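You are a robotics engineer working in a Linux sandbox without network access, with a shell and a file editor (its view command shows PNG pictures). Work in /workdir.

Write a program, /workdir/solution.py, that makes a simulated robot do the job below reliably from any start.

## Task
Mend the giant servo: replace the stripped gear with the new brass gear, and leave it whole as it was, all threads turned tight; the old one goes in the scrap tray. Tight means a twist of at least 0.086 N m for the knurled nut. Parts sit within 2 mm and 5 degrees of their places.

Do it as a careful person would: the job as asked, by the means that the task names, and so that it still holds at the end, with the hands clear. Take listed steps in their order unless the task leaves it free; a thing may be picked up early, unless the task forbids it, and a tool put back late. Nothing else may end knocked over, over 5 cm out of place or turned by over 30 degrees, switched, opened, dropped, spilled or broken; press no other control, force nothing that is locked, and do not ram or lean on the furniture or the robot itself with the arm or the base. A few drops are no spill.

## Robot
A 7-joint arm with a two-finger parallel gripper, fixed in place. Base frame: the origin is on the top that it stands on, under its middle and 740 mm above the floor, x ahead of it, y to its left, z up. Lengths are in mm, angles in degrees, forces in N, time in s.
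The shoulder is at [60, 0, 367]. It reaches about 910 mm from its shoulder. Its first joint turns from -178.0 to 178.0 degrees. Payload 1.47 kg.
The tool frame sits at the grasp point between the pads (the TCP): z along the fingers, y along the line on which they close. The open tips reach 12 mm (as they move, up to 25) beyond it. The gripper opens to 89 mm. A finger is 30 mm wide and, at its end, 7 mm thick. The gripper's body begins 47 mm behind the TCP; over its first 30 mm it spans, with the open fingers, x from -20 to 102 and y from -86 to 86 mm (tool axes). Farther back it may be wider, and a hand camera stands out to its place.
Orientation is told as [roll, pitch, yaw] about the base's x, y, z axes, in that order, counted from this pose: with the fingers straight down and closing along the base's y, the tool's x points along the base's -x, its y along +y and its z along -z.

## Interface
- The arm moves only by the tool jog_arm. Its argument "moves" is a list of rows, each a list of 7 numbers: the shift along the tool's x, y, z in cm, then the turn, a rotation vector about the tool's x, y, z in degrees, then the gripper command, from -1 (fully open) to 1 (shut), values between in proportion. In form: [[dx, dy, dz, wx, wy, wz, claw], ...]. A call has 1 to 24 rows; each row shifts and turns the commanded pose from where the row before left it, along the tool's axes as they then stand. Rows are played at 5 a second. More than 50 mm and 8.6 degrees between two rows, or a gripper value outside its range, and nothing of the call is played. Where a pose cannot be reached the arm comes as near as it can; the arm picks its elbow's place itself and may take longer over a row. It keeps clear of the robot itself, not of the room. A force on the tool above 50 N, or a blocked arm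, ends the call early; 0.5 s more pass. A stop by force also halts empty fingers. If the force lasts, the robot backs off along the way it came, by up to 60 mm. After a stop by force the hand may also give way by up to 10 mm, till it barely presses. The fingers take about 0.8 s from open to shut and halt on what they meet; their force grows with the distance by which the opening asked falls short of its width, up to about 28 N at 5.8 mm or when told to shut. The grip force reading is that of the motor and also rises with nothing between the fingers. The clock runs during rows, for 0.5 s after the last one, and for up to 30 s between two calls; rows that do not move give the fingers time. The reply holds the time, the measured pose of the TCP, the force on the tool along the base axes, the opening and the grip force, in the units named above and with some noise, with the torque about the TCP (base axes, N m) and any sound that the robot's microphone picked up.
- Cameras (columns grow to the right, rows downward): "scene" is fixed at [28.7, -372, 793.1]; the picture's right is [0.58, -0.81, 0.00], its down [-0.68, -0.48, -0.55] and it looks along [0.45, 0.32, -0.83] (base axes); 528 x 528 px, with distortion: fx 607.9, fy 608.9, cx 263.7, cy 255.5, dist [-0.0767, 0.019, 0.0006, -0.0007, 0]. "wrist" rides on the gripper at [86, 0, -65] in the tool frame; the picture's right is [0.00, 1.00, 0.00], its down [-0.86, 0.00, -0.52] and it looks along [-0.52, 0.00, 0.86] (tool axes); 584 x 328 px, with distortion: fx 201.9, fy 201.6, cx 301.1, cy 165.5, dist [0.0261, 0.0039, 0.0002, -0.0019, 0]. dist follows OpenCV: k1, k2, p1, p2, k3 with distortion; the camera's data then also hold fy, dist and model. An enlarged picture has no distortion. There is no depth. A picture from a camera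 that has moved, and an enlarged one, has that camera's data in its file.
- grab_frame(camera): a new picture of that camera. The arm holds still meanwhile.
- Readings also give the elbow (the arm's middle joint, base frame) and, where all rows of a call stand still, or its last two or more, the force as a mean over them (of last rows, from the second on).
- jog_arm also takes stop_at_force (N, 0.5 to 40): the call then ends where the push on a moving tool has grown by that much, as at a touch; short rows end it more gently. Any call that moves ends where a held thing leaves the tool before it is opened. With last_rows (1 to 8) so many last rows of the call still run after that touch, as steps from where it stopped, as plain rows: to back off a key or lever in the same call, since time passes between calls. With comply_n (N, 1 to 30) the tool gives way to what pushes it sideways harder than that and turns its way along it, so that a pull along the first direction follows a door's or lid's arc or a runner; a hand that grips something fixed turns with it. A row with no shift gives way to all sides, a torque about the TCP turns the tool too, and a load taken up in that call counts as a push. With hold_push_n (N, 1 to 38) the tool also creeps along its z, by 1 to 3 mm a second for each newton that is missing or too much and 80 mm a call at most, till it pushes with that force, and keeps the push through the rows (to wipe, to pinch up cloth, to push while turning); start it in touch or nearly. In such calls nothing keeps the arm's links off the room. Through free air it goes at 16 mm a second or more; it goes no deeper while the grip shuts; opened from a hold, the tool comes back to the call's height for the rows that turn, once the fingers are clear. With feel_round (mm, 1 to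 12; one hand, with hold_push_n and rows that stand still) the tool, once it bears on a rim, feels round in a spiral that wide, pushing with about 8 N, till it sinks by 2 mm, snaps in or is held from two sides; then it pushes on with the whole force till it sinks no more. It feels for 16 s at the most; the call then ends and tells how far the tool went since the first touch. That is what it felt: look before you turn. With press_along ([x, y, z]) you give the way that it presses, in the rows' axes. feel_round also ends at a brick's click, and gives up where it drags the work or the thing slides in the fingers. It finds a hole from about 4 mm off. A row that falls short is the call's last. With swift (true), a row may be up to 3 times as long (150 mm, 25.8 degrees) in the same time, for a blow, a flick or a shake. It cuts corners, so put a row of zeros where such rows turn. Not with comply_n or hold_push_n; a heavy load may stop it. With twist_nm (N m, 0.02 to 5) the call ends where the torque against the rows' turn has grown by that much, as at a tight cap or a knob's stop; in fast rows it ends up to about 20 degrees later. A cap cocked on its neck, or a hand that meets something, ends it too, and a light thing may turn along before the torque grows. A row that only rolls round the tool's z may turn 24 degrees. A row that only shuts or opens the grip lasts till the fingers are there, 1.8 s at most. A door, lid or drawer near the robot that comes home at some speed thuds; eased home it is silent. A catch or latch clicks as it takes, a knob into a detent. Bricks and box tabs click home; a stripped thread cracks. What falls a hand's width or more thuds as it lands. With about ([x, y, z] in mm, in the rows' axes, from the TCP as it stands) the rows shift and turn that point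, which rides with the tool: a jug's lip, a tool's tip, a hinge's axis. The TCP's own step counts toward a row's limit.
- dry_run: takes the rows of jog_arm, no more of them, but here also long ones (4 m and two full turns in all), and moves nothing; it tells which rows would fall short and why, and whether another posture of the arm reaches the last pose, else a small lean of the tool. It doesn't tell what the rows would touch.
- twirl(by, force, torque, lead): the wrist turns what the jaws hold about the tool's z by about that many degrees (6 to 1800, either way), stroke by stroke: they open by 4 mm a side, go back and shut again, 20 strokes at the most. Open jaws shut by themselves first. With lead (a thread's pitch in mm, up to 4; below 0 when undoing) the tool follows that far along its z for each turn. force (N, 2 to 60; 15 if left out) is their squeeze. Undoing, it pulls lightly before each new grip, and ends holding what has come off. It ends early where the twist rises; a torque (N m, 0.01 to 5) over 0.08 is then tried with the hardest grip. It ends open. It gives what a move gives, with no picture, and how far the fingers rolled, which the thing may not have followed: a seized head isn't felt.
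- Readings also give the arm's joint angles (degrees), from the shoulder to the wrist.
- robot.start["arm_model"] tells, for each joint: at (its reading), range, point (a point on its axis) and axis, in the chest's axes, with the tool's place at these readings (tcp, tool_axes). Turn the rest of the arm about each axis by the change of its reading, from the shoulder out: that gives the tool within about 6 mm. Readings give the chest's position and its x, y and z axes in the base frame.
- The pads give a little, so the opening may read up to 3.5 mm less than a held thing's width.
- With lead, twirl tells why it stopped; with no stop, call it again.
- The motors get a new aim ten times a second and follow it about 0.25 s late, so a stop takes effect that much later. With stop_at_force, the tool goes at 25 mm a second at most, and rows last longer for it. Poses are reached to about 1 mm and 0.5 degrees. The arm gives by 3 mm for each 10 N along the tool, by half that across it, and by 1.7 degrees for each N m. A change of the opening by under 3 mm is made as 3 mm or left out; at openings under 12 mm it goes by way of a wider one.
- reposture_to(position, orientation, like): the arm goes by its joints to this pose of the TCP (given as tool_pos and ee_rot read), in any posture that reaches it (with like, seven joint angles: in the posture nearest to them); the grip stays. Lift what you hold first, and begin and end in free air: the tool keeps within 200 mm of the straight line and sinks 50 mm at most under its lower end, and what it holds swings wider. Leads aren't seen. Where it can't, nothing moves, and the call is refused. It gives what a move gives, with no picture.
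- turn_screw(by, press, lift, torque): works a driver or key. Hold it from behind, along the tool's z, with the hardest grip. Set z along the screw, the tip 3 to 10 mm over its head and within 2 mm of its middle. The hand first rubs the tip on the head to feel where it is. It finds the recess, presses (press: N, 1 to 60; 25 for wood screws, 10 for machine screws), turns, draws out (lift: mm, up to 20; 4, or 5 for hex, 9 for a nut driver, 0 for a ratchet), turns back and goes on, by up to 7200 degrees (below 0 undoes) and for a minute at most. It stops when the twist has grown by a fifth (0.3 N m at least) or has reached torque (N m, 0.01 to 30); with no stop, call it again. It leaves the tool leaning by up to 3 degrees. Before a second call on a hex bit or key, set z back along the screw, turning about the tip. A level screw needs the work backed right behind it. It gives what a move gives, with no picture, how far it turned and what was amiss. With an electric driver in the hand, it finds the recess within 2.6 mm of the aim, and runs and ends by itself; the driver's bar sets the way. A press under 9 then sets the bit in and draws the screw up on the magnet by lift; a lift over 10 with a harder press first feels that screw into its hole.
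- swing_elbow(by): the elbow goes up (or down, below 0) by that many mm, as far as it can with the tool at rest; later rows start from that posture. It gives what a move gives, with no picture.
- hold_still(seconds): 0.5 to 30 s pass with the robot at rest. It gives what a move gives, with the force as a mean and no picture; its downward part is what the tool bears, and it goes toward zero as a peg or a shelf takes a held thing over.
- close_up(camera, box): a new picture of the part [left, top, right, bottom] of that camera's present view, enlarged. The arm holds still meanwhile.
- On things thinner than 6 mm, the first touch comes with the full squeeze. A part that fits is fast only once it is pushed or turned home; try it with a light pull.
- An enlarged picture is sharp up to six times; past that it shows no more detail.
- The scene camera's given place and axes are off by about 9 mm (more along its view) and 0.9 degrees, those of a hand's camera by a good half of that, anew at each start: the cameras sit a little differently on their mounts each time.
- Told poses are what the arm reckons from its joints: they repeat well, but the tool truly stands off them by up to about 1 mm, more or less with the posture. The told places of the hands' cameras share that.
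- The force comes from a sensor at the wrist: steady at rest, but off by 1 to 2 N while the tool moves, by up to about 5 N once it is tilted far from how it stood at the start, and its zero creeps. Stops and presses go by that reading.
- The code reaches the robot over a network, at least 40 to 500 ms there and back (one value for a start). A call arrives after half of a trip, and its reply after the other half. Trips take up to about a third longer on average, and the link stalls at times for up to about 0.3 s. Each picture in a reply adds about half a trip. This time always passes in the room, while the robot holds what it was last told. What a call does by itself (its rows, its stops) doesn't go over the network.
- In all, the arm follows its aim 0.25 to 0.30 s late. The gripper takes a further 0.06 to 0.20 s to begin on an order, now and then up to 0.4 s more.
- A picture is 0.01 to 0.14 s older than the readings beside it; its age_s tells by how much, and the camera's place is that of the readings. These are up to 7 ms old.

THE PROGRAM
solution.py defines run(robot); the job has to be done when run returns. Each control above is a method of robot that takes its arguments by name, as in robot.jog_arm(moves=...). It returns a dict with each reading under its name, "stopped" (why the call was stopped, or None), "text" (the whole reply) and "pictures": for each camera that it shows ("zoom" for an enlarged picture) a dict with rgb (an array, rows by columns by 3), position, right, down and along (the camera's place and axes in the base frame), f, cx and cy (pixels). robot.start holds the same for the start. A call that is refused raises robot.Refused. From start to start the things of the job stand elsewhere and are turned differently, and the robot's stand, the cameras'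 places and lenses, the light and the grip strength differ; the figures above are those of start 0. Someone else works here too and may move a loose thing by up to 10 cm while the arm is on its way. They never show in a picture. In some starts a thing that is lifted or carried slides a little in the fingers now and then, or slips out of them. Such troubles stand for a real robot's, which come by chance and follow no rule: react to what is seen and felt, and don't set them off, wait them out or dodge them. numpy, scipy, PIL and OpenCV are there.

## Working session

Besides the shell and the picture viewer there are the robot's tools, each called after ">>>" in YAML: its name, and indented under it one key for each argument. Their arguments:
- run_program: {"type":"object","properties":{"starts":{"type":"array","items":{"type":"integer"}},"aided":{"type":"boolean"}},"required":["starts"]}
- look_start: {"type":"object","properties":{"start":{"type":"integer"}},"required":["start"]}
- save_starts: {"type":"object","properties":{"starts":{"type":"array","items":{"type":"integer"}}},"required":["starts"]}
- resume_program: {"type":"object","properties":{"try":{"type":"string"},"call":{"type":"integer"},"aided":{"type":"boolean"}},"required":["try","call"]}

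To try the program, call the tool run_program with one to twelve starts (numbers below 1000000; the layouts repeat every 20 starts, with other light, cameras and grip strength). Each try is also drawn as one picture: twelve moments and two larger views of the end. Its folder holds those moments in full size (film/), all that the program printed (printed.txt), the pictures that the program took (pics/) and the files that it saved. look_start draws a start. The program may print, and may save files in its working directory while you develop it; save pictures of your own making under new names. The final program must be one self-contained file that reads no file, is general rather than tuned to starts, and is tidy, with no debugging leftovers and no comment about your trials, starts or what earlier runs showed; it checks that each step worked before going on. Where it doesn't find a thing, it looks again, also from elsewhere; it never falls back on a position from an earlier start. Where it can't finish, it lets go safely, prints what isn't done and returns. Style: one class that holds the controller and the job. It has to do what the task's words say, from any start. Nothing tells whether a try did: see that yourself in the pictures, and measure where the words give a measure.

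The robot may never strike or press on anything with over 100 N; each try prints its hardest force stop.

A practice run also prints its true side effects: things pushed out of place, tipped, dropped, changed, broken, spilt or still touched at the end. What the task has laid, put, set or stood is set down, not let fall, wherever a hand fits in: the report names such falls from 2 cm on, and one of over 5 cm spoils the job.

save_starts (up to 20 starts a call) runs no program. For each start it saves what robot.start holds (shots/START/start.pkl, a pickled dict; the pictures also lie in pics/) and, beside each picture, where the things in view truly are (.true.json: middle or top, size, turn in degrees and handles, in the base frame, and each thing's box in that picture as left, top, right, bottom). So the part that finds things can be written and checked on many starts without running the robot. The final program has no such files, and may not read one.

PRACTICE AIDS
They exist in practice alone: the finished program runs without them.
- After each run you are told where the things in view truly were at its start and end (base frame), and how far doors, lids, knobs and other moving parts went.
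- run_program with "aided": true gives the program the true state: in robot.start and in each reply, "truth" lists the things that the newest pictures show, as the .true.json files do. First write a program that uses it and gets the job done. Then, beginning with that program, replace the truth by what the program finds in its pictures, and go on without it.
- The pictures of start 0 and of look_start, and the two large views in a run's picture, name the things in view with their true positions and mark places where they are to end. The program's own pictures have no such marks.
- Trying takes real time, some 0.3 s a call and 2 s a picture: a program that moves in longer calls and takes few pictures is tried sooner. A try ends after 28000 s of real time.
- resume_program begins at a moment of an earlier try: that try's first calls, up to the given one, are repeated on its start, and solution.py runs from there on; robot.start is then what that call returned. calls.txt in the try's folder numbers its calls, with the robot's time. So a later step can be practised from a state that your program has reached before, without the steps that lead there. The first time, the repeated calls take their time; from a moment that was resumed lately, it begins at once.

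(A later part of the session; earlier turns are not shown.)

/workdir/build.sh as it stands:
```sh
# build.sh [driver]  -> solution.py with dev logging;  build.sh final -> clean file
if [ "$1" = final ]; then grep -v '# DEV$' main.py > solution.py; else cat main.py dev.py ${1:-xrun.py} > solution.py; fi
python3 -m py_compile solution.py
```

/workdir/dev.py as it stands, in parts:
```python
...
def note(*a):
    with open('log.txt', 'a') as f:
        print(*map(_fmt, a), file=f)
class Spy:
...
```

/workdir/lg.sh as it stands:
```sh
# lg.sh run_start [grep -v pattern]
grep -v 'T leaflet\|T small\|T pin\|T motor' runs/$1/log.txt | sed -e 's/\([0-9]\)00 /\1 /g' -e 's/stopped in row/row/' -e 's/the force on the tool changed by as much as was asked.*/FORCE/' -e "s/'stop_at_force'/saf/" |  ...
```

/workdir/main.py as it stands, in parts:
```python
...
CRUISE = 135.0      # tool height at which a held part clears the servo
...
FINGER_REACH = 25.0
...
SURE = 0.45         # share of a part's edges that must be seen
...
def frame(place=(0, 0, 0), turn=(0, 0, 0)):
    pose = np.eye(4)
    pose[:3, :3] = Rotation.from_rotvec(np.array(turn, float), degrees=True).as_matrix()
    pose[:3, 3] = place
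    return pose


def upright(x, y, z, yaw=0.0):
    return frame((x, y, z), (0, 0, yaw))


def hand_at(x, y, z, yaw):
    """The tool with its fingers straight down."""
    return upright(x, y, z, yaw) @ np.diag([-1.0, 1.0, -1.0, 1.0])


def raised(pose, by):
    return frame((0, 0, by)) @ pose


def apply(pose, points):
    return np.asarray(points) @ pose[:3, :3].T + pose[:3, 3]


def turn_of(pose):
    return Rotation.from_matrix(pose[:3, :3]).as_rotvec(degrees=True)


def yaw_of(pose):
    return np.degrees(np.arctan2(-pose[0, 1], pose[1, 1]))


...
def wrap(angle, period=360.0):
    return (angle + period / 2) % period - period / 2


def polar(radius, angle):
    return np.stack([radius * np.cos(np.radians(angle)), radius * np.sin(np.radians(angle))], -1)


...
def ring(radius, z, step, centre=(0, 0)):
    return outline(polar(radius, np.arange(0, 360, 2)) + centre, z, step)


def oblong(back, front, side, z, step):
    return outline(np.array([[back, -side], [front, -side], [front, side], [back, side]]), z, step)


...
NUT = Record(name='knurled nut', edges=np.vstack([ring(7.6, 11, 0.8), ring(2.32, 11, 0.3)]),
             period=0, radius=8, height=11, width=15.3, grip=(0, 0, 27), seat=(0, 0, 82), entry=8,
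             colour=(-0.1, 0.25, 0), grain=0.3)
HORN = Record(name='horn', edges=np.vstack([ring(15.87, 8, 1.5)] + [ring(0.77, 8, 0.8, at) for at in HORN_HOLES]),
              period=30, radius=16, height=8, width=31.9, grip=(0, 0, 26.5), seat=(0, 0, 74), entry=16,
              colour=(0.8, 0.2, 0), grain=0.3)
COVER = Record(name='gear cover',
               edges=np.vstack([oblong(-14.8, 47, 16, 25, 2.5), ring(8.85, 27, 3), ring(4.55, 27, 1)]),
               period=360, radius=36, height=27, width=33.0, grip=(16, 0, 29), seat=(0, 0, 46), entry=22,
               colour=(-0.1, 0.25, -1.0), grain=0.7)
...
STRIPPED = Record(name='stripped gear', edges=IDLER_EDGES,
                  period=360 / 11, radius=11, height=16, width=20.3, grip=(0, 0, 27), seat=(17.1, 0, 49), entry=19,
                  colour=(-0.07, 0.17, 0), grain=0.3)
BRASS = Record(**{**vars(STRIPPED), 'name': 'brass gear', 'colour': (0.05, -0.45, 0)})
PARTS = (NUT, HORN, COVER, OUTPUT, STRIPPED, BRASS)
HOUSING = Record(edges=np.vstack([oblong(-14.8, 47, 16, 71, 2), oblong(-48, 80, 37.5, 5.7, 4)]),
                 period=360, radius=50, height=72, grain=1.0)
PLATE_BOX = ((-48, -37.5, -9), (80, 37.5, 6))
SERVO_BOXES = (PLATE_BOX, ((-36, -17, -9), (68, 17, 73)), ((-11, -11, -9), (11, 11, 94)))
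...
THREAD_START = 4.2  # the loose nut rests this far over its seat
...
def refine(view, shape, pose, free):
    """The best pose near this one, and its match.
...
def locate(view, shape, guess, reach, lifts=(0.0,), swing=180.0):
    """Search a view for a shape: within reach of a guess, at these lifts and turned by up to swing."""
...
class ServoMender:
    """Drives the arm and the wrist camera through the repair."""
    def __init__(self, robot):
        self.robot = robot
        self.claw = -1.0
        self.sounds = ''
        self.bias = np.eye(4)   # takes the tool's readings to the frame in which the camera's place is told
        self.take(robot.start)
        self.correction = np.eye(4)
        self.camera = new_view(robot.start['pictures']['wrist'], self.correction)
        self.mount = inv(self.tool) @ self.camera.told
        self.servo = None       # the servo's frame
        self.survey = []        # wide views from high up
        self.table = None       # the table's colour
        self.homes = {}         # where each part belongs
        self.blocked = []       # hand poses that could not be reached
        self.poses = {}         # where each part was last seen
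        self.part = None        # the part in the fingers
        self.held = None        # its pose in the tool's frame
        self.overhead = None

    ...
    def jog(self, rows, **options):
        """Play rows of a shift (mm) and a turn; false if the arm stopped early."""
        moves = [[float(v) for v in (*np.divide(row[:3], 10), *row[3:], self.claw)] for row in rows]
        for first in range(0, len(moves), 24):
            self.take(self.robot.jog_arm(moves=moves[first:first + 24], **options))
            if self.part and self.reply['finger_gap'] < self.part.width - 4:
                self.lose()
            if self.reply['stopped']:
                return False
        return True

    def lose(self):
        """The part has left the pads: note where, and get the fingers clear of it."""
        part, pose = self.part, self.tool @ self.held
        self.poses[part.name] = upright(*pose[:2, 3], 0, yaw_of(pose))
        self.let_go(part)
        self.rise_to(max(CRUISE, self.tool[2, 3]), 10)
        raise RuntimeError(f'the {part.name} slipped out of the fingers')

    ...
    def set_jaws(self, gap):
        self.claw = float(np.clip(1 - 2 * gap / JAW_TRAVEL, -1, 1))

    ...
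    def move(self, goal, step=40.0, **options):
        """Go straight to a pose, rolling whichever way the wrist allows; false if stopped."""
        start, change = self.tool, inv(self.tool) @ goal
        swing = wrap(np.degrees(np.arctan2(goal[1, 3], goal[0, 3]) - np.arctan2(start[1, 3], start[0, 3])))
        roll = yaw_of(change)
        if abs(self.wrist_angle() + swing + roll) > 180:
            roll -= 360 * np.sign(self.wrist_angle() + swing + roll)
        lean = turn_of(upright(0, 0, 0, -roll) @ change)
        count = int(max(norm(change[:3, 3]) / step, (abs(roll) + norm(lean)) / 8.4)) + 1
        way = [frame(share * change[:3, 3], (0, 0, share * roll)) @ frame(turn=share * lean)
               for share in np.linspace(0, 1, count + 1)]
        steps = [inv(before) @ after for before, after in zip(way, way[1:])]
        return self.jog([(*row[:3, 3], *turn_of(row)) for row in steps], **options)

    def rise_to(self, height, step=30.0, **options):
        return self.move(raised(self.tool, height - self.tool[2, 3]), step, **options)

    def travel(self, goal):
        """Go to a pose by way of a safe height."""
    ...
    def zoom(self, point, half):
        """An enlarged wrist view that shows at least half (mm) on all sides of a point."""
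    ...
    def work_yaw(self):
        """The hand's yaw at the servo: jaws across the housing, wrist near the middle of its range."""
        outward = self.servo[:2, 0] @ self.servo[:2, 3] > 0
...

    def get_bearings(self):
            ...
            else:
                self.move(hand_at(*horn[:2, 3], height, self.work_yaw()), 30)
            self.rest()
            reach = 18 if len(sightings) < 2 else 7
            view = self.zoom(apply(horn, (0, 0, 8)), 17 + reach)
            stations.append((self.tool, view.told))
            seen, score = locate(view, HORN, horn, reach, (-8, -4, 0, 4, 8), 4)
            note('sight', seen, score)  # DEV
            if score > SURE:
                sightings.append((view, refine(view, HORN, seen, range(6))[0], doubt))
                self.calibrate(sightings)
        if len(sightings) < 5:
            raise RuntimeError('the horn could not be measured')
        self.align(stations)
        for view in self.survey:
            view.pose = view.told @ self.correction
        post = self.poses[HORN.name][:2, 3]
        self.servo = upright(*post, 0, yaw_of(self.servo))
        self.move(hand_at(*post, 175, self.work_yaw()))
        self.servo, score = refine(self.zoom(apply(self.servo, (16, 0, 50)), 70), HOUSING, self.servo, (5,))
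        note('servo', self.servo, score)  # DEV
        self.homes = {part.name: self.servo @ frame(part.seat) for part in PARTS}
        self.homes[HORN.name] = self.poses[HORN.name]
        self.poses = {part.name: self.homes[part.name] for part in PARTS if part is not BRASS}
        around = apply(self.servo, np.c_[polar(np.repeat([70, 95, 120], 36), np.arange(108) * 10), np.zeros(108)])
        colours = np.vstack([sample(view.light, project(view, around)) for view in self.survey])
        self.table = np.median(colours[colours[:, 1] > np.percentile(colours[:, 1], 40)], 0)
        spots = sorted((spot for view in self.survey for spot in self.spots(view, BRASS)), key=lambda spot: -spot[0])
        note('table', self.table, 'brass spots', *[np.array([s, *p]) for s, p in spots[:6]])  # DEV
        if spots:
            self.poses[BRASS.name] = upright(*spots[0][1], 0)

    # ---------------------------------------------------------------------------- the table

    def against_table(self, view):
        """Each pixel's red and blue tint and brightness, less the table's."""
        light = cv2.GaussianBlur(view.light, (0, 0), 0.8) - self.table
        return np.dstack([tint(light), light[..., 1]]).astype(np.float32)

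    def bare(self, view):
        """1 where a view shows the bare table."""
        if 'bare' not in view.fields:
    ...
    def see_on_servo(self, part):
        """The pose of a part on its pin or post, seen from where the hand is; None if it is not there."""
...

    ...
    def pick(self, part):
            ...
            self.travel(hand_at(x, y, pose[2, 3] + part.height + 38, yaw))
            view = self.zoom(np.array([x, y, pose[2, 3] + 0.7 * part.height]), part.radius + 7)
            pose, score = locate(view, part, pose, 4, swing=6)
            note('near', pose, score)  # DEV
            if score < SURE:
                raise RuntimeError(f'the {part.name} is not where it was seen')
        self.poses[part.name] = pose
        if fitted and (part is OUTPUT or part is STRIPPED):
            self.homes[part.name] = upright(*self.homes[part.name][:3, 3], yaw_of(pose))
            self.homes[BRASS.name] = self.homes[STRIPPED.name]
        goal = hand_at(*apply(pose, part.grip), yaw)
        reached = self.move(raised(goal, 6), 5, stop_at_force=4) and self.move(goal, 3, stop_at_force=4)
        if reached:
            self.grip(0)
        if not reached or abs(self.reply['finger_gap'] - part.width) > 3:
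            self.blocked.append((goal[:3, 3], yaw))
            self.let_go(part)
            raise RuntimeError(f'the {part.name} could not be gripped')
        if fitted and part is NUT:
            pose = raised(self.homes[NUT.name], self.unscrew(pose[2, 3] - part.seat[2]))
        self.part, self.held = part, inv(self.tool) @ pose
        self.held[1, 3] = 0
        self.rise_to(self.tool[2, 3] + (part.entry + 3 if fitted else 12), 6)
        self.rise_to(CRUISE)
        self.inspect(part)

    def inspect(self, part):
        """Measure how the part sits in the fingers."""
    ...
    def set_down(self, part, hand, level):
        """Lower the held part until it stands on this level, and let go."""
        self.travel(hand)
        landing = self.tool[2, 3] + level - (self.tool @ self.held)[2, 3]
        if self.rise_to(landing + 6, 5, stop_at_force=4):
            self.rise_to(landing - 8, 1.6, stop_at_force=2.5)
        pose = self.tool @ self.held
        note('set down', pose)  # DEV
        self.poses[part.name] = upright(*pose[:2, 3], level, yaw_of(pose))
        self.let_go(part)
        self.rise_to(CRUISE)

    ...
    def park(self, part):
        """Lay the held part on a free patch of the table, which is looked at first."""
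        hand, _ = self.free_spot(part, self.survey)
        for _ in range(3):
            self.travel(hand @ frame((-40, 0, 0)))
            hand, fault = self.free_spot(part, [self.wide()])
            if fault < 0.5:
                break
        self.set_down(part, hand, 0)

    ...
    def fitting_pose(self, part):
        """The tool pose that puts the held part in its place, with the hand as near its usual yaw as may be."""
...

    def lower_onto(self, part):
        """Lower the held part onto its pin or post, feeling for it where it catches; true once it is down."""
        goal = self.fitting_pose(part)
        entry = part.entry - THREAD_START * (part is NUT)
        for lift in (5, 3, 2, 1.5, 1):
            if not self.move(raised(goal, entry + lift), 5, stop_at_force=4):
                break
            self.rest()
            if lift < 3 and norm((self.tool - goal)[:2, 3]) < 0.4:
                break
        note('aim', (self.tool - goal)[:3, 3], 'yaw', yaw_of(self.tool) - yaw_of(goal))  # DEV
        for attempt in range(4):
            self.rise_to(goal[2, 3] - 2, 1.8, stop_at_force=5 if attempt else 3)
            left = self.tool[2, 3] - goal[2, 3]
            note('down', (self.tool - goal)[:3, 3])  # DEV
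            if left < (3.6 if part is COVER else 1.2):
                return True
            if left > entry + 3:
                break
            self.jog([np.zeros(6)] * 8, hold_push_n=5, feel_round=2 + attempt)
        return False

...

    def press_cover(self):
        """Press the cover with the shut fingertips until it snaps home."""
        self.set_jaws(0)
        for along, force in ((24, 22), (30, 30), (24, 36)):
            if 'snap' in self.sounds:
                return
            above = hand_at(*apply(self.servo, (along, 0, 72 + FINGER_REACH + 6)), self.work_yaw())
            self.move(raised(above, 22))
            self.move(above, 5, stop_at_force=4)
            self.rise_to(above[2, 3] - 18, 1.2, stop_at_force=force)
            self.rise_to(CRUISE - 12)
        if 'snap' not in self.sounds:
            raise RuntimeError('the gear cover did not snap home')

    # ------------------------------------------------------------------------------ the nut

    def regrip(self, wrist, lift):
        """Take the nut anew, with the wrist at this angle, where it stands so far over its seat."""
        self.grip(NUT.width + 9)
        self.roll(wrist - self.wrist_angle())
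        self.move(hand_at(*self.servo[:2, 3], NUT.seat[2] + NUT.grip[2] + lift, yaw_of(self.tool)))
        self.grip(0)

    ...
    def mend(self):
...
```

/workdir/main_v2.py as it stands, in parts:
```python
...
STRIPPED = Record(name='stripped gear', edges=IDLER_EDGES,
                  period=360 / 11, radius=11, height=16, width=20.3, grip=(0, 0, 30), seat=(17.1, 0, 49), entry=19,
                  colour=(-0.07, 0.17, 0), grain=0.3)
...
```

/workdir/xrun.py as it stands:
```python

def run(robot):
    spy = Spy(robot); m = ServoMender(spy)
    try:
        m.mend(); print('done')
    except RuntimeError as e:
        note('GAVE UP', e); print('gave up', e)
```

View /workdir/start0/pics/000_scene.png

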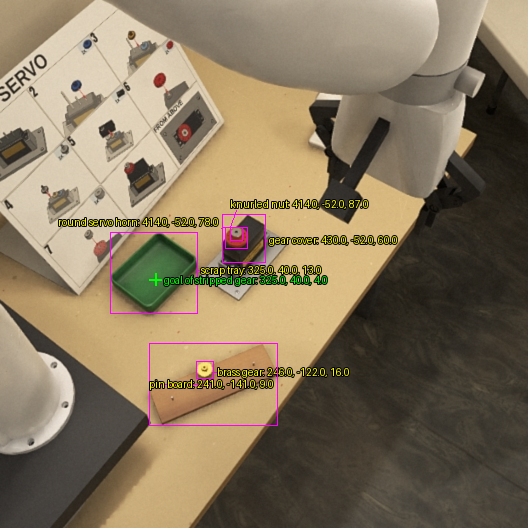

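```bash
cd /workdir && for f in runs/*/log.txt; do if grep -q 'left the tool\|slipped' $f; then echo "== $f"; grep -n -B0 'left the tool\|slipped' $f | cut -c1-200 | head -4; fi; done; cat runs/022_start9/printed.txt | head -20; ls runs/022_start9
```

```text
== runs/015_start12/log.txt
48:turn 583.0 [463.6, -200.9, 117.9] [-0.3, 0.0, 19.9] F [0.1, -0.4, 1.5] Tz 0.02 gap 0.0 22.3  stopped in row 14: the held thing left the tool; the commanded pose is
== runs/019_start2/log.txt
178:    #100 156.900 jog 11  [421.3, 211.6, 140.9] [0.3, 0.0, -45.2] F [-0.5, 0.8, -0.1] Tz 0.000 gap 0.000 22.800 J7 -103.200  stopped in row 11: the held thing left the tool; the commanded pose is n
== runs/019_start4/log.txt
311:    #178 242.200 jog 4  [430.4, 200.5, 104.4] [0.1, -0.1, 113.2] F [-0.1, 0.4, -0.5] Tz -0.010 gap 0.000 21.000 J7 82.300  stopped in row 3: the held thing left the tool; the commanded pose is now
== runs/020_start10/log.txt
238:    #142 203.900 jog 6  [506.1, 70.8, 140.2] [0.2, -0.1, 179.4] F [0.0, 0.1, 0.0] Tz 0.020 gap 0.000 20.500 J7 -22.500 {'heard': 'thud'} stopped in row 4: the held thing left the tool; the command
--
240:SETBACK the stripped gear slipped out of the fingers
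--
== runs/020_start13/log.txt
216:    #125 200.400 jog 11  [65.2, -534.1, 139.2] [0.2, 0.0, -179.2] F [-0.4, 0.3, -0.3] Tz 0.020 gap 0.000 21.800 J7 -63.100 {'heard': 'thud'} stopped in row 11: the held thing left the tool; the co
--
218:SETBACK the output gear slipped out of the fingers
== runs/022_start18/log.txt
624:    #340 624.500 jog 4  [473.3, -144.2, 135.3] [-0.2, 0.3, 179.7] F [1.0, 0.3, -0.1] Tz 0.000 gap 0.000 22.700 J7 -15.900 {'heard': 'thud'} stopped in row 4: the held thing left the tool; the comm
--
629:SETBACK the knurled nut slipped out of the fingers
== runs/022_start2/log.txt
289:    #169 257.100 jog 4  [234.7, 341.4, 134.6] [0.1, -0.1, 116.7] F [-0.4, 0.3, -0.1] Tz 0.000 gap 0.000 22.400 J7 121.800  stopped in row 4: the held thing left the tool; the commanded pose is now
--
294:SETBACK the brass gear slipped out of the fingers
== runs/024_start13/log.txt
17:    #8 419.100 jog 11  [48.1, -620.6, 101.0] [-0.1, -1.8, 90.4] F [-0.1, 0.2, -0.2] Tz 0.020 gap 19.000 0.100 J7 7.500  stopped in row 11: the held thing left the tool; the commanded pose is now th
the stripped gear was not found; trying again
the stripped gear was not found; trying again
the stripped gear was not found; trying again
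the stripped gear was not found; trying again
the stripped gear was not found; trying again
the stripped gear was not found; trying again
gave up the stripped gear could not be brought to its place
calls.txt
film
film.png
log.txt
pics
printed.txt
solution.py
```

```bash
cd /workdir && bash lg.sh 022_start18 200 | sed -n '/#33[0-9] /,/#35[0-9] /p' | head -60; ls runs/022_start18/pics | tail -30 | tr '\n' ' '
```

```text
    #330 grab_frame wrist real 851 
plan [573.94 -67.27 0.00 | -115.7 t0.0] board None tray [466.85 52.43 4.00 | 90.0 t0.0] yaw 178.348 cost 0.090
    #331 615.1 jog 10  [575.1, -66.2, 135.4] [0.3, 0.0, 178.3] F [1.1, 0.2, 0.4] Tz 0.0 gap 27.5 0.0 J7 -0.2   
    #332 616.5 jog 4  [574.6, -66.7, 48.9] [-0.1, 0.2, 178.4] F [0.8, 0.0, 0.6] Tz 0.010 gap 27.5 0.1 J7 2.5   
    #333 close_up wrist real 855 
near [574.13 -68.18 0.00 | -115.7 t0.0] 0.899
    #334 618.1 jog 4 {saf: 4} [574.4, -68.2, 32.4] [0.2, -0.3, 178.5] F [0.6, 0.0, 0.2] Tz 0.010 gap 27.5 0.0 J7 3.0   
    #335 619.2 jog 2 {saf: 4} [574.6, -68.1, 26.8] [-0.1, 0.0, 178.5] F [0.8, -0.1, 0.1] Tz 0.010 gap 27.5 0.2 J7 2.7   
    #336 620.4 jog 1  [574.8, -68.3, 27.8] [-0.1, 0.1, 178.5] F [0.43, -0.06, 1.36] Tz 0.010 gap 15.2 27.9 J7 2.7   
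        T knurled nut [575.0, -68.0, 6.0] 24.0 0
    #337 621.5 jog 2  [574.7, -68.1, 39.1] [-0.1, 0.0, 178.4] F [0.6, 0.3, 0.1] Tz 0.0 gap 15.2 28.2 J7 2.4   
        T knurled nut [575.0, -68.0, 17.0] 24.0 0
    #338 622.9 jog 4  [574.4, -68.1, 135.6] [-0.1, 0.1, 178.5] F [0.6, 0.2, 0.4] Tz 0.0 gap 15.2 27.5 J7 -0.4   
        T knurled nut [575.0, -68.0, 113.0] 24.0 0
    #339 close_up wrist real 863 
in hand knurled nut was [0.01, 0.0, 27.8] now [0.36, 0.11, 27.8] yaw 0.0 0.962 full [0.13, 0.08, 27.95] [0.1, -0.33, 0.65] 0.972
    #340 624.5 jog 4  [473.3, -144.2, 135.3] [-0.2, 0.3, 179.7] F [1.0, 0.3, -0.1] Tz 0.0 gap 0.0 22.7 J7 -15.9 {'heard': 'thud'} row 4: the held thing left the tool; the commanded pose is now the mea
        T knurled nut [518.0, -85.0, 8.0] -115.0 42
    #341 625.7 jog 1  [473.4, -144.0, 135.2] [-0.2, 0.2, 179.7] F [0.61, 0.21, 0.25] Tz 0.010 gap 26.8 0.0 J7 -15.7   
        T knurled nut [524.0, -81.0, 7.0] -54.0 90
    #342 626.5 jog 1  [473.4, -144.0, 135.3] [-0.2, 0.2, 179.7] F [0.65, 0.26, 0.19] Tz 0.010 gap 26.8 0.0 J7 -15.7   
SETBACK the knurled nut slipped out of the fingers
=== pick knurled nut
    #343 627.4 jog 1  [473.4, -144.0, 135.2] [-0.2, 0.2, 179.7] F [0.6, 0.4, 0.2] Tz 0.010 gap 26.8 0.1 J7 -15.7   
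    #344 close_up wrist real 868 
find knurled nut [484.42 -138.38 0.00 | -114.5 t0.0] 0.109
    #345 629.4 jog 6  [473.7, -144.2, 301.1] [-0.1, 0.3, 179.7] F [0.4, 0.2, 0.1] Tz 0.010 gap 26.8 0.1 J7 -20.0   
    #346 630.3 jog 1  [433.7, -144.0, 299.2] [0.2, 0.0, -179.8] F [0.6, 0.4, 0.2] Tz 0.010 gap 26.8 0.1 J7 -22.8   
    #347 grab_frame wrist real 872 
spots [1.05, 521.6, -80.32] [0.93, 424.1, -174.82] [0.76, 446.6, -122.32] [0.72, 449.6, -180.82] [0.32, 538.1, -116.32] [0.27, 538.1, -185.32]
    #348 632.6 jog 6  [521.7, -79.2, 134.4] [0.0, -0.3, 135.3] F [0.8, 0.2, 0.3] Tz 0.010 gap 26.8 0.0 J7 39.5   
    #349 close_up wrist real 874 
find knurled nut [529.67 -85.38 7.00 | -0.0 t0.0] 0.284
    #350 634.7 jog 6  [424.9, -175.8, 135.7] [-0.1, 0.1, -179.7] F [0.5, 0.5, 0.4] Tz 0.0 gap 26.8 0.0 J7 -22.8   
516_zoom.json 516_zoom.png 520_zoom.json 520_zoom.png 523_wrist.json 523_wrist.png 525_zoom.json 525_zoom.png 527_zoom.json 527_zoom.png 529_zoom.json 529_zoom.png 532_wrist.json 532_wrist.png 534_zoom.json 534_zoom.png 537_zoom.json 537_zoom.png 540_wrist.json 540_wrist.png 542_zoom.json 542_zoom.png 544_zoom.json 544_zoom.png 549_wrist.json 549_wrist.png 551_zoom.json 551_zoom.png 554_zoom.json 554_zoom.png 
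```

```bash
cd /workdir && bash lg.sh 022_start9 200 | sed -n '/=== pick stripped/,$p' | head -70
```

```text
=== pick stripped gear
    #137 206.5 jog 3  [431.9, -152.5, 135.7] [0.0, -0.1, 179.6] F [0.0, -0.3, -0.2] Tz 0.010 gap 32.0 0.0 J7 -33.5   
    #138 207.3 jog 1  [431.4, -152.7, 122.7] [-0.1, -0.2, 179.5] F [0.4, -0.4, -0.3] Tz 0.010 gap 32.0 0.0 J7 -36.2   
    #139 close_up wrist real 283 
on servo stripped gear [432.45 -152.21 49.60 | 11.8 t0.0] 0.619 rel [0.40 -0.01 0.60 | 12.4 t0.0]
    #140 209.8 jog 9 {saf: 4} [431.8, -152.6, 82.4] [0.0, -0.1, 179.3] F [0.1, -0.6, -0.3] Tz 0.0 gap 32.0 0.0 J7 -44.6   
    #141 211.0 jog 3 {saf: 4} [432.3, -152.7, 76.3] [0.0, -0.1, 179.4] F [0.3, -0.4, -0.3] Tz 0.010 gap 32.0 0.1 J7 -45.7   
    #142 212.2 jog 1  [431.9, -152.8, 77.6] [-0.6, 0.4, 179.2] F [-0.04, -0.18, 1.24] Tz -0.060 gap 20.5 28.4 J7 -46.6   
        T stripped gear [431.0, -152.0, 58.0] -1.0 0
    #143 213.6 jog 4  [431.6, -152.2, 98.4] [-0.4, 0.2, 179.4] F [0.3, -0.4, -0.6] Tz 0.0 gap 20.5 28.4 J7 -42.4   
        T stripped gear [431.0, -152.0, 79.0] -1.0 0
    #144 214.6 jog 2  [431.1, -151.8, 133.6] [0.1, 0.2, 179.3] F [0.2, -0.5, -0.4] Tz 0.0 gap 20.5 28.1 J7 -34.0   
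        T stripped gear [430.0, -152.0, 114.0] -1.0 1
    #145 close_up wrist real 293 
        T stripped gear [430.0, -152.0, 115.0] -1.0 1
in hand stripped gear was [-0.66, 0.0, 28.6] now [-1.94, 0.21, 28.59] yaw -0.746 0.890 full [-1.24, 0.21, 27.94] [-0.02, -0.13, -0.06] 0.894
    #146 grab_frame wrist real 295 
        T stripped gear [431.0, -152.0, 115.0] -1.0 1
    #147 216.8 jog 6  [401.7, 22.5, 136.4] [0.1, 0.3, -135.6] F [0.2, -0.3, 0.1] Tz 0.0 gap 18.5 23.4 J7 -40.4   
        T stripped gear [401.0, 22.0, 157.0] 44.0 0
    #148 grab_frame wrist real 298 
tray [431.46 50.48 4.00 | -0.0 t0.0] [429.96 46.73 4.00 | 180.0 t0.0]
    #149 220.9 jog 17  [429.8, 46.7, 134.8] [0.1, 0.1, 89.4] F [-0.1, -0.1, 0.0] Tz 0.0 gap 18.5 23.3 J7 92.5   
        T stripped gear [430.0, 48.0, 156.0] -91.0 1
    #150 225.5 jog 20 {saf: 4} [429.6, 46.3, 39.0] [0.0, 0.1, 89.4] F [0.3, -0.3, -0.3] Tz 0.0 gap 18.5 23.0 J7 72.1   
        T stripped gear [429.0, 47.0, 60.0] -90.0 1
    #151 228.2 jog 10 {saf: 2.5} [430.3, 46.5, 27.1] [0.0, 0.1, 89.4] F [0.3, -0.4, 0.4] Tz -0.010 gap 18.5 23.2 J7 70.5  row 10: FORCE
        T stripped gear [430.0, 47.0, 48.0] -90.0 1
        T scrap tray [430.0, 48.0, 12.0] 0.0 0
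set down [430.72 48.57 -1.50 | -78.7 t0.7]
    #152 229.3 jog 1  [430.2, 47.1, 28.5] [-0.1, 0.0, 89.4] F [0.26, -0.36, 2.35] Tz -0.010 gap 32.0 0.1 J7 70.4   
        T stripped gear [431.0, 48.0, 12.0] -90.0 133
        T scrap tray [426.0, 48.0, 12.0] 0.0 0
    #153 230.7 jog 4  [428.6, 45.9, 133.5] [0.0, 0.1, 89.4] F [0.4, -0.2, -0.2] Tz 0.0 gap 32.0 0.0 J7 91.9   
        T stripped gear [432.0, 48.0, 12.0] -90.0 133
        T scrap tray [426.0, 48.0, 13.0] 0.0 0
    #154 232.5 jog 6  [430.9, 48.4, 135.5] [0.3, -0.2, 134.5] F [0.5, -0.5, 0.0] Tz 0.0 gap 32.0 0.2 J7 48.1   
    #155 close_up wrist real 313 
find stripped gear [442.05 47.12 0.00 | -73.9 t0.0] 0.198
    #156 234.7 jog 6  [430.3, 48.4, 299.6] [0.2, -0.1, 134.3] F [0.5, -0.6, -0.4] Tz -0.010 gap 32.0 0.1 J7 61.4   
    #157 236.5 jog 6  [390.4, 48.8, 299.7] [-0.1, 0.1, 179.5] F [0.6, -0.4, -0.5] Tz 0.0 gap 32.0 0.0 J7 23.7   
    #158 grab_frame wrist real 317 
spots [0.39, 381.96, 18.98] [0.29, 468.96, 80.48] [0.48, 371.46, -113.02] [0.27, 384.96, 80.48] [0.47, 488.46, -114.52] [0.78, 177.96, 132.98]
    #159 238.5 jog 6  [381.6, 18.4, 135.4] [-0.1, -0.2, 134.4] F [0.5, -0.3, -0.4] Tz 0.0 gap 32.0 0.0 J7 52.9   
    #160 close_up wrist real 320 
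find stripped gear [376.42 10.40 -0.00 | 5.6 t0.0] 0.227
    #161 240.1 jog 3  [468.3, 81.2, 135.1] [0.0, -0.2, 134.6] F [0.9, -0.5, -0.2] Tz 0.010 gap 32.0 0.1 J7 46.9   
    #162 close_up wrist real 323 
find stripped gear [464.02 93.06 0.00 | -8.2 t0.0] 0.212
    #163 242.3 jog 6  [370.1, -113.3, 135.4] [0.0, 0.4, 134.7] F [0.6, -0.5, -0.2] Tz 0.0 gap 32.0 0.1 J7 29.7   
    #164 close_up wrist real 326 
find stripped gear [382.75 -125.26 7.00 | -17.5 t0.0] 0.148
    #165 244.6 jog 6  [370.6, -113.2, 300.4] [-0.1, 0.4, 134.6] F [0.5, -0.4, -0.2] Tz 0.0 gap 32.0 0.0 J7 43.3   
    #166 248.6 jog 17  [414.7, -192.2, 299.2] [-0.2, 0.2, -90.4] F [0.2, -0.3, -0.1] Tz -0.010 gap 32.0 0.1 J7 -85.4   
    #167 grab_frame wrist real 332 
spots [0.46, 489.96, -119.02] [0.4, 369.96, -117.52] [0.43, 369.96, -185.02] [0.72, 708.96, -171.52] [0.38, 489.96, -186.52] [0.44, 693.96, -104.02]
    #168 250.5 jog 5  [489.4, -120.2, 134.7] [0.1, -0.1, -90.7] F [0.3, -0.1, -0.2] Tz 0.0 gap 32.0 0.0 J7 -66.9   
    #169 close_up wrist real 334 
find stripped gear [480.22 -108.50 0.00 | 8.1 t0.0] 0.187
    #170 252.3 jog 4  [369.5, -184.5, 136.0] [0.2, -0.1, -90.6] F [0.1, -0.3, -0.4] Tz 0.010 gap 32.0 0.0 J7 -80.1   
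    #171 close_up wrist real 337 
find stripped gear [376.17 -171.95 0.00 | -16.1 t0.0] 0.187
    #172 254.6 jog 6  [369.4, -184.5, 300.4] [0.2, -0.1, -90.6] F [0.4, -0.3, -0.1] Tz -0.010 gap 32.0 0.1 J7 -87.1   
    #173 259.6 jog 22  [415.7, -112.9, 299.5] [0.4, 0.0, 89.5] F [0.2, -0.3, -0.2] Tz 0.0 gap 32.0 0.2 J7 81.7   
    #174 grab_frame wrist real 344 
spots [0.37, 470.46, -5.02] [0.29, 474.96, 17.48] [0.45, 491.46, -119.02] [0.58, 374.46, -180.52] [0.22, 383.46, 18.98] [0.4, 371.46, -117.52]
    #175 261.5 jog 6  [470.0, -5.5, 135.2] [0.1, 0.0, 89.2] F [0.3, -0.4, -0.1] Tz 0.0 gap 32.0 0.1 J7 84.0   
    #176 close_up wrist real 346 
find stripped gear [470.83 8.24 7.00 | -8.8 t0.0] 0.186
    #177 263.9 jog 6  [474.4, 17.9, 134.8] [-0.1, 0.2, 134.4] F [0.1, -0.2, -0.1] Tz -0.010 gap 32.0 0.0 J7 44.3   
```

```bash
cd /workdir && cp main.py main_v3.py && python3 - <<'EOF'
import re
s=open('main.py').read()
def rep(a,b,n=1):
    global s
    assert s.count(a)>=1,a
    if n: assert s.count(a)==n,(a,s.count(a))
    s=s.replace(a,b)
rep("width=20.3, grip=(0, 0, 27)","width=20.3, grip=(0, 0, 30)")
rep("PLATE_BOX =","""TAB = Record(edges=np.vstack([oblong(-5.9, 4, 13, 0, 1), ring(2.5, 0.8, 0.8, (0, 7.1)), ring(2.5, 0.8, 0.8, (0, -7.1))]),
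             period=0, radius=14, height=0, grain=0.3)
PLATE_BOX =""")
rep("""        self.homes = {}         # where each part belongs
""","""        self.tab = None         # a mounting tab in the servo's frame, as a landmark
        self.seats = {part.name: frame(part.seat) for part in PARTS}
""")
rep("""            if self.part and self.reply['finger_gap'] < self.part.width - 4:
                self.lose()
""","""            if self.part and (self.reply['finger_gap'] < self.part.width - 4 or self.emptied()):
                self.lose()
""")
rep("""    def lose(self):""","""    def emptied(self):
        return 'left the tool' in (self.reply['stopped'] or '')

    def lose(self):""")
rep("""        return self.jog([(*row[:3, 3], *turn_of(row)) for row in steps], **options)
""","""        if self.jog([(*row[:3, 3], *turn_of(row)) for row in steps], **options):
            return True
        return self.emptied() and self.move(goal, step, **options)
""")
rep("""        self.move(hand_at(*post, 175, self.work_yaw()))
        self.servo, score = refine(self.zoom(apply(self.servo, (16, 0, 50)), 70), HOUSING, self.servo, (5,))
        note('servo', self.servo, score)  # DEV
        self.homes = {part.name: self.servo @ frame(part.seat) for part in PARTS}
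        self.homes[HORN.name] = self.poses[HORN.name]
        self.poses = {part.name: self.homes[part.name] for part in PARTS if part is not BRASS}
""","""        outward = abs(wrap(self.work_yaw() - yaw_of(self.servo))) > 90
        tab = upright(53.5, 0, 34.5) if outward else upright(-21.5, 0, 34.5, 180)
        near = self.zoom(apply(self.servo @ tab, (0, 0, 0)), 22)
        self.move(hand_at(*post, 175, self.work_yaw()))
        housing, score = refine(self.zoom(apply(self.servo, (16, 0, 50)), 70), HOUSING, self.servo, (0, 1, 5))
        self.servo = upright(*post, 0, yaw_of(housing))
        note('servo', self.servo, score)  # DEV
        tab, score = locate(near, TAB, self.servo @ tab, 3)
        self.tab = inv(self.servo) @ tab
        note('tab', self.tab, score)  # DEV
        self.seats[HORN.name] = inv(self.servo) @ self.poses[HORN.name]
        self.poses = {part.name: self.home(part) for part in PARTS if part is not BRASS}
""")
rep("""    # ---------------------------------------------------------------------------- the table
""","""    def resight(self):
        \"\"\"Renew the servo's place by its landmark, since the arm's reckoning shifts with its posture.\"\"\"
        tab = self.servo @ self.tab
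        seen, score = locate(self.zoom(tab[:3, 3], 22), TAB, tab, 2.5)
        note('resight', (seen - tab)[:2, 3], score)  # DEV
        if score > SURE:
            self.servo = seen @ inv(self.tab)

    def home(self, part):
        return self.servo @ self.seats[part.name]

    # ---------------------------------------------------------------------------- the table
""")
rep("""            self.homes[part.name] = upright(*self.homes[part.name][:3, 3], yaw_of(pose))
            self.homes[BRASS.name] = self.homes[STRIPPED.name]
""","""            self.seats[part.name] = upright(*part.seat, yaw_of(pose) - yaw_of(self.servo))
            self.seats[BRASS.name] = self.seats[STRIPPED.name]
""")
s=s.replace("self.homes[part.name]","self.home(part)").replace("self.homes[NUT.name]","self.home(NUT)")
assert 'homes' not in s
rep("""self.work_yaw()))
                pose = self.see_on_servo(part)
""","""self.work_yaw()))
                self.resight()
                pose = self.see_on_servo(part)
""")
rep("""        self.part, self.held = part, inv(self.tool) @ pose
""","""        self.part, self.held = part, inv(self.tool) @ pose
        self.taught = self.tool if fitted else None  # DEV
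""")
rep("""        if score > SURE:
            self.held = inv(tool) @ pose
""","""        if score > SURE:
            self.held = inv(tool) @ pose
        if getattr(self, 'taught', None) is not None: note('taught', part.name, inv(self.home(part)) @ self.taught @ self.held); self.taught = None  # DEV
        return score > SURE
""")
rep("""        self.travel(hand)
        landing = self.tool[2, 3] + level - (self.tool @ self.held)[2, 3]
        if self.rise_to(landing + 6, 5, stop_at_force=4):
            self.rise_to(landing - 8, 1.6, stop_at_force=2.5)
""","""        self.travel(hand)
        self.inspect(part)
        landing = self.tool[2, 3] + level - (self.tool @ self.held)[2, 3]
        if self.rise_to(landing + 6, 5, stop_at_force=4):
            self.rise_to(landing - 8, 1.6, stop_at_force=2.5)
""")
rep("""    def lower_onto(self, part):""","""    def lower_onto(self, part, aside):""")
rep("""        goal = self.fitting_pose(part)
""","""        goal = frame((*aside, 0)) @ self.fitting_pose(part)
""")
rep("""            if left < (3.6 if part is COVER else 1.2):
                return True
            if left > entry + 3:
                break
""","""            if left > entry + 3 or norm((self.tool - goal)[:2, 3]) > 3:
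                break
            if left < (3.6 if part is COVER else 1.2):
                return True
""")
rep("""        for _ in range(3):
            self.travel(raised(self.fitting_pose(part), 108 - part.seat[2] - THREAD_START * (part is NUT)))
            self.inspect(part)
            if self.lower_onto(part):
                break
""","""        for aside in polar(np.array([0, 0, 1.3, 1.3, 1.3]), np.arange(5) * 120):
            self.travel(raised(self.fitting_pose(part), 108 - part.seat[2] - THREAD_START * (part is NUT)))
            self.resight()
            self.inspect(part)
            if self.lower_onto(part, aside):
                break
""")
a=s.index("    def press_cover(self):"); b=s.index("    # ------------------------------------------------------------------------------ the nut")
s=s[:a]+'''    def press_cover(self):
        """Press on the cover's top with both fingertips until it snaps home."""
        self.set_jaws(17)
        for along in (16, 20, 12):
            above = hand_at(*apply(self.servo, (along, 0, 72 + FINGER_REACH + 6)), self.work_yaw())
            self.move(raised(above, 22))
            self.move(above, 5, stop_at_force=4)
            self.rise_to(above[2, 3] - 12, 1.5, stop_at_force=3)
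            for force in (14, 22, 30, 37):
                if 'snap' not in self.sounds:
                    self.jog([np.zeros(6)] * 8, hold_push_n=force, comply_n=2)
            self.rise_to(self.tool[2, 3] + 12, 3)
            self.rise_to(CRUISE - 12)
            if 'snap' in self.sounds:
                return
        raise RuntimeError('the gear cover did not snap home')

'''+s[b:]
s+='''
    def finish(self):
        """Do the job; if it cannot be done, lay down what is held and say what is left."""
        try:
            self.mend()
            print('The servo is mended.')
        except RuntimeError as failure:
            note('GAVE UP', failure)  # DEV
            print(f'Not done: {failure}.')
'''
open('main.py','w').write(s)
open('xrun.py','w').write('''
def run(robot):
    ServoMender(Spy(robot)).finish()
''')
EOF
bash build.sh && cat t16.py
```

```text
import re,sys,numpy as np
np.set_printoptions(precision=1,suppress=True,linewidth=200)
run=sys.argv[1]
import glob
res={}
for f in sorted(glob.glob(f'runs/{run}_start*/log.txt')):
    s=f.split('start')[1].split('/')[0]
    seq=[];part=None
    for l in open(f):
        if l.startswith('servo '): yaw=np.radians(float(re.findall(r'-?\d+\.\d+',l)[3])); R=np.array([[np.cos(yaw),np.sin(yaw)],[-np.sin(yaw),np.cos(yaw)]])
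        if l.startswith('=== pick'): part=l[9:].strip()
        if l.startswith('aim'): seq=[]; res.setdefault(part,[]).append((s,seq))
        if l.startswith(('aim','down')):
            v=np.array([float(x) for x in re.search(r'\[(.*?)\]',l)[1].split(',')]); v[:2]=R@v[:2]; seq.append(v)
for p,L in res.items():
    print(p)
    for s,seq in L:
        if s=='4' and p=='brass gear': continue
        print('  ',s,*seq[1:])
```

>>> run_program:
  starts: [4,13,15,20,23,27,30,32,36,37]
  aided: true

```text
start 4: the program ran to its end; ended at 569 s after 382 calls; force stops 0; side effects: none; picture: runs/025_start4/film.png
truly, at the start (base frame, mm): brass gear middle [234.0, -74.0, 8.0], turned 33.0 degrees; round servo horn middle [414.0, -2.0, 78.0], turned 0.0 degrees; gear cover middle [430.0, -2.0, 60.0], turned 0.0 degrees; knurled nut middle [414.0, -2.0, 87.0], turned 0.0 degrees; scrap tray top [430.0, 198.0, 4.0], turned 0.0 degrees; small battery light middle [730.0, 18.0, 50.0], turned 98.0 degrees; pin board middle [220.0, 8.0, 9.0], turned 0.0 degrees; scrap tray middle [430.0, 198.0, 13.0], turned 0.0 degrees
truly, at the end (base frame, mm): round servo horn middle [414.0, -2.0, 78.0], turned 1.0 degrees; gear cover middle [430.0, -2.0, 60.0], turned 0.0 degrees; knurled nut middle [414.0, -2.0, 87.0], turned -59.0 degrees; stripped gear middle [427.0, 198.0, 12.0], turned -75.0 degrees; scrap tray top [430.0, 198.0, 4.0], turned 0.0 degrees; pin board middle [220.0, 8.0, 9.0], turned 0.0 degrees; scrap tray middle [430.0, 198.0, 13.0], turned 0.0 degrees; small battery light middle [730.0, 18.0, 50.0], turned 98.0 degrees; leaflet middle [431.0, 370.0, 133.0], turned 1.0 degrees
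The servo is mended.

start 13: the program ran to its end; ended at 612 s after 394 calls; force stops 0; side effects: none; picture: runs/025_start13/film.png
truly, at the start (base frame, mm): brass gear middle [-45.0, -590.0, 8.0], turned 96.0 degrees; round servo horn middle [48.0, -614.0, 78.0], turned -90.0 degrees; gear cover middle [48.0, -630.0, 60.0], turned -90.0 degrees; knurled nut middle [48.0, -614.0, 87.0], turned -90.0 degrees; scrap tray top [248.0, -630.0, 4.0], turned -90.0 degrees
truly, at the end (base frame, mm): round servo horn middle [47.0, -614.0, 78.0], turned -150.0 degrees; gear cover middle [48.0, -630.0, 60.0], turned -90.0 degrees; knurled nut middle [48.0, -614.0, 87.0], turned -172.0 degrees; stripped gear middle [248.0, -627.0, 12.0], turned -180.0 degrees; scrap tray top [248.0, -630.0, 4.0], turned -90.0 degrees; pin board middle [58.0, -420.0, 9.0], turned -90.0 degrees; scrap tray middle [248.0, -630.0, 13.0], turned -90.0 degrees; small battery light middle [68.0, -930.0, 50.0], turned 8.0 degrees; leaflet middle [412.0, -622.0, 133.0], turned -87.0 degrees
The servo is mended.

start 15: the program ran to its end; ended at 538 s after 383 calls; force stops 0; side effects: none; picture: runs/025_start15/film.png
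truly, at the start (base frame, mm): brass gear middle [394.0, -144.0, 8.0], turned -145.0 degrees; round servo horn middle [414.0, -52.0, 78.0], turned 0.0 degrees; gear cover middle [430.0, -52.0, 60.0], turned 0.0 degrees; knurled nut middle [414.0, -52.0, 87.0], turned 0.0 degrees; scrap tray top [430.0, 148.0, 4.0], turned 0.0 degrees
truly, at the end (base frame, mm): round servo horn middle [414.0, -52.0, 78.0], turned 0.0 degrees; gear cover middle [430.0, -52.0, 60.0], turned 0.0 degrees; knurled nut middle [414.0, -52.0, 87.0], turned -155.0 degrees; stripped gear middle [428.0, 146.0, 12.0], turned -105.0 degrees; scrap tray top [430.0, 148.0, 4.0], turned 0.0 degrees; pin board middle [220.0, -42.0, 9.0], turned 0.0 degrees; scrap tray middle [430.0, 148.0, 13.0], turned 0.0 degrees; small battery light middle [730.0, -32.0, 50.0], turned 98.0 degrees; leaflet middle [462.0, 319.0, 133.0], turned 1.0 degrees
the brass gear is not where it was seen; trying again
The servo is mended.

start 20: the program ran to its end; ended at 810 s after 407 calls; force stops 0; side effects: none; picture: runs/025_start20/film.png
truly, at the start (base frame, mm): brass gear middle [246.0, -122.0, 16.0], turned 138.0 degrees; round servo horn middle [414.0, -52.0, 78.0], turned 0.0 degrees; gear cover middle [430.0, -52.0, 60.0], turned 0.0 degrees; knurled nut middle [414.0, -52.0, 87.0], turned 0.0 degrees; scrap tray top [325.0, 40.0, 4.0], turned 178.0 degrees; pin board middle [241.0, -141.0, 9.0], turned -29.0 degrees; scrap tray middle [325.0, 40.0, 13.0], turned 178.0 degrees; small battery light middle [730.0, -32.0, 50.0], turned 98.0 degrees
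truly, at the end (base frame, mm): round servo horn middle [414.0, -52.0, 78.0], turned 0.0 degrees; gear cover middle [430.0, -52.0, 60.0], turned 0.0 degrees; knurled nut middle [414.0, -52.0, 87.0], turned 101.0 degrees; stripped gear middle [322.0, 40.0, 12.0], turned -105.0 degrees; scrap tray top [325.0, 40.0, 4.0], turned 178.0 degrees; scrap tray middle [325.0, 40.0, 13.0], turned 178.0 degrees; pin board middle [241.0, -141.0, 9.0], turned -29.0 degrees; leaflet middle [427.0, 229.0, 133.0], turned 6.0 degrees; small battery light middle [730.0, -32.0, 50.0], turned 98.0 degrees
The servo is mended.

start 23: the program ran to its end; ended at 460 s after 295 calls; force stops 0; side effects: none; picture: runs/025_start23/film.png
truly, at the start (base frame, mm): brass gear middle [345.0, -299.0, 8.0], turned -89.0 degrees; round servo horn middle [414.0, -152.0, 78.0], turned 0.0 degrees; gear cover middle [430.0, -152.0, 60.0], turned 0.0 degrees; knurled nut middle [414.0, -152.0, 87.0], turned 0.0 degrees; scrap tray top [430.0, 48.0, 4.0], turned 0.0 degrees; pin board middle [220.0, -142.0, 9.0], turned 0.0 degrees
truly, at the end (base frame, mm): motor gear middle [446.0, -152.0, 54.0], turned 0.0 degrees; brass gear middle [345.0, -299.0, 8.0], turned -89.0 degrees; output gear middle [551.0, -7.0, 16.0], turned 1.0 degrees; round servo horn middle [526.0, -212.0, 4.0], turned 0.0 degrees; gear cover middle [574.0, -128.0, 14.0], turned 0.0 degrees; knurled nut middle [526.0, -68.0, 6.0], turned 96.0 degrees; stripped gear middle [431.0, -152.0, 57.0], turned 0.0 degrees; scrap tray top [430.0, 48.0, 4.0], turned 0.0 degrees; scrap tray middle [430.0, 48.0, 13.0], turned 0.0 degrees; pin board middle [220.0, -142.0, 9.0], turned 0.0 degrees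; small battery light middle [730.0, -132.0, 50.0], turned 98.0 degrees; leaflet middle [390.0, 217.0, 133.0], turned -1.0 degrees
the stripped gear was not found; trying again
the stripped gear was not found; trying again
the stripped gear was not found; trying again
the stripped gear was not found; trying again
the stripped gear was not found; trying again
the stripped gear was not found; trying again
Not done: the stripped gear could not be brought to its place.

start 27: the program ran to its end; ended at 176 s after 52 calls; force stops 1, the hardest at 50 N; side effects: none; picture: runs/025_start27/film.png
truly, at the start (base frame, mm): brass gear middle [556.0, 78.0, 8.0], turned -132.0 degrees; round servo horn middle [414.0, -52.0, 78.0], turned 0.0 degrees; gear cover middle [430.0, -52.0, 60.0], turned 0.0 degrees; knurled nut middle [414.0, -52.0, 87.0], turned 0.0 degrees; scrap tray top [430.0, 148.0, 4.0], turned 0.0 degrees; leaflet middle [422.0, 319.0, 133.0], turned 3.0 degrees; scrap tray middle [430.0, 148.0, 13.0], turned 0.0 degrees; pin board middle [220.0, -42.0, 9.0], turned 0.0 degrees
truly, at the end (base frame, mm): brass gear middle [556.0, 78.0, 8.0], turned -132.0 degrees; round servo horn middle [414.0, -52.0, 78.0], turned 0.0 degrees; gear cover middle [430.0, -52.0, 60.0], turned 0.0 degrees; knurled nut middle [414.0, -52.0, 87.0], turned 0.0 degrees; scrap tray top [430.0, 148.0, 4.0], turned 0.0 degrees; leaflet middle [422.0, 319.0, 133.0], turned 3.0 degrees; scrap tray middle [430.0, 148.0, 13.0], turned 0.0 degrees
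Not done: the servo was not found.

start 30: the program ran to its end; ended at 572 s after 386 calls; force stops 0; side effects: none; picture: runs/025_start30/film.png
truly, at the start (base frame, mm): brass gear middle [357.0, -148.0, 8.0], turned -98.0 degrees; round servo horn middle [514.0, -52.0, 78.0], turned 0.0 degrees; gear cover middle [530.0, -52.0, 60.0], turned 0.0 degrees; knurled nut middle [514.0, -52.0, 87.0], turned 0.0 degrees; scrap tray top [530.0, 148.0, 4.0], turned 0.0 degrees; leaflet middle [531.0, 320.0, 133.0], turned 3.0 degrees; scrap tray middle [530.0, 148.0, 13.0], turned 0.0 degrees; pin board middle [320.0, -42.0, 9.0], turned 0.0 degrees
truly, at the end (base frame, mm): round servo horn middle [514.0, -52.0, 78.0], turned 0.0 degrees; gear cover middle [530.0, -52.0, 60.0], turned 0.0 degrees; knurled nut middle [514.0, -52.0, 87.0], turned -19.0 degrees; stripped gear middle [527.0, 147.0, 12.0], turned -75.0 degrees; scrap tray top [530.0, 148.0, 4.0], turned 0.0 degrees; pin board middle [320.0, -42.0, 9.0], turned 0.0 degrees; scrap tray middle [530.0, 148.0, 13.0], turned 0.0 degrees; small battery light middle [830.0, -32.0, 50.0], turned 98.0 degrees; leaflet middle [531.0, 320.0, 133.0], turned 3.0 degrees
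The servo is mended.

start 32: the program ran to its end; ended at 308 s after 206 calls; force stops 0; side effects: scrap tray is still touched; picture: runs/025_start32/film.png
truly, at the start (base frame, mm): brass gear middle [424.0, -286.0, 8.0], turned -145.0 degrees; round servo horn middle [464.0, -202.0, 78.0], turned 0.0 degrees; gear cover middle [480.0, -202.0, 60.0], turned 0.0 degrees; knurled nut middle [464.0, -202.0, 87.0], turned 0.0 degrees; scrap tray top [480.0, -2.0, 4.0], turned 0.0 degrees; pin board middle [270.0, -192.0, 9.0], turned 0.0 degrees; scrap tray middle [480.0, -2.0, 13.0], turned 0.0 degrees
truly, at the end (base frame, mm): motor gear middle [496.0, -202.0, 54.0], turned 0.0 degrees; brass gear middle [424.0, -286.0, 8.0], turned -145.0 degrees; output gear middle [589.0, -178.0, 16.0], turned 0.0 degrees; round servo horn middle [576.0, -261.0, 4.0], turned 0.0 degrees; gear cover middle [324.0, -96.0, 14.0], turned 0.0 degrees; knurled nut middle [575.0, -117.0, 6.0], turned 24.0 degrees; stripped gear middle [451.0, -59.0, 8.0], turned 0.0 degrees; scrap tray top [484.0, -2.0, 4.0], turned 0.0 degrees; scrap tray middle [484.0, -2.0, 13.0], turned 0.0 degrees; leaflet middle [511.0, 167.0, 133.0], turned 3.0 degrees; pin board middle [270.0, -192.0, 9.0], turned 0.0 degrees; small battery light middle [780.0, -182.0, 50.0], turned 98.0 degrees
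the stripped gear slipped out of the fingers; trying again
the stripped gear could not be gripped; trying again
the stripped gear could not be gripped; trying again
the stripped gear could not be gripped; trying again
the stripped gear could not be gripped; trying again
the stripped gear could not be gripped; trying again
Not done: the stripped gear could not be brought to its place.

start 36: the program ran to its end; ended at 737 s after 384 calls; force stops 0; side effects: none; picture: runs/025_start36/film.png
truly, at the start (base frame, mm): brass gear middle [457.0, -111.0, 8.0], turned -84.0 degrees; round servo horn middle [414.0, -202.0, 78.0], turned 0.0 degrees; gear cover middle [430.0, -202.0, 60.0], turned 0.0 degrees; knurled nut middle [414.0, -202.0, 87.0], turned 0.0 degrees; scrap tray top [430.0, -2.0, 4.0], turned 0.0 degrees; scrap tray middle [430.0, -2.0, 13.0], turned 0.0 degrees; pin board middle [220.0, -192.0, 9.0], turned 0.0 degrees; leaflet middle [518.0, 159.0, 133.0], turned 1.0 degrees; small battery light middle [730.0, -182.0, 50.0], turned 98.0 degrees
truly, at the end (base frame, mm): round servo horn middle [414.0, -202.0, 78.0], turned 0.0 degrees; gear cover middle [430.0, -202.0, 60.0], turned 0.0 degrees; knurled nut middle [414.0, -202.0, 87.0], turned 35.0 degrees; stripped gear middle [427.0, -2.0, 12.0], turned -105.0 degrees; scrap tray top [430.0, -2.0, 4.0], turned 0.0 degrees; pin board middle [220.0, -192.0, 9.0], turned 0.0 degrees; scrap tray middle [430.0, -2.0, 13.0], turned 0.0 degrees; small battery light middle [730.0, -182.0, 50.0], turned 98.0 degrees; leaflet middle [518.0, 159.0, 133.0], turned 1.0 degrees
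The servo is mended.

start 37: the program ran to its end; ended at 612 s after 377 calls; force stops 0; side effects: none; picture: runs/025_start37/film.png
truly, at the start (base frame, mm): brass gear middle [401.0, -116.0, 14.0], turned 150.0 degrees; round servo horn middle [364.0, -152.0, 78.0], turned 0.0 degrees; gear cover middle [380.0, -152.0, 60.0], turned 0.0 degrees; knurled nut middle [364.0, -152.0, 87.0], turned 0.0 degrees; scrap tray top [380.0, 48.0, 4.0], turned 0.0 degrees; small battery light middle [680.0, -132.0, 50.0], turned 98.0 degrees; scrap tray middle [380.0, 48.0, 13.0], turned 0.0 degrees; pin board middle [170.0, -142.0, 9.0], turned 0.0 degrees; leaflet middle [406.0, 217.0, 133.0], turned -2.0 degrees
truly, at the end (base frame, mm): round servo horn middle [363.0, -152.0, 78.0], turned 0.0 degrees; gear cover middle [380.0, -152.0, 60.0], turned 0.0 degrees; knurled nut middle [364.0, -152.0, 87.0], turned -156.0 degrees; stripped gear middle [377.0, 47.0, 12.0], turned -105.0 degrees; scrap tray top [380.0, 48.0, 4.0], turned 0.0 degrees; pin board middle [170.0, -142.0, 9.0], turned 0.0 degrees; scrap tray middle [380.0, 48.0, 13.0], turned 0.0 degrees; small battery light middle [680.0, -132.0, 50.0], turned 98.0 degrees; leaflet middle [406.0, 217.0, 133.0], turned -2.0 degrees
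The servo is mended.
```

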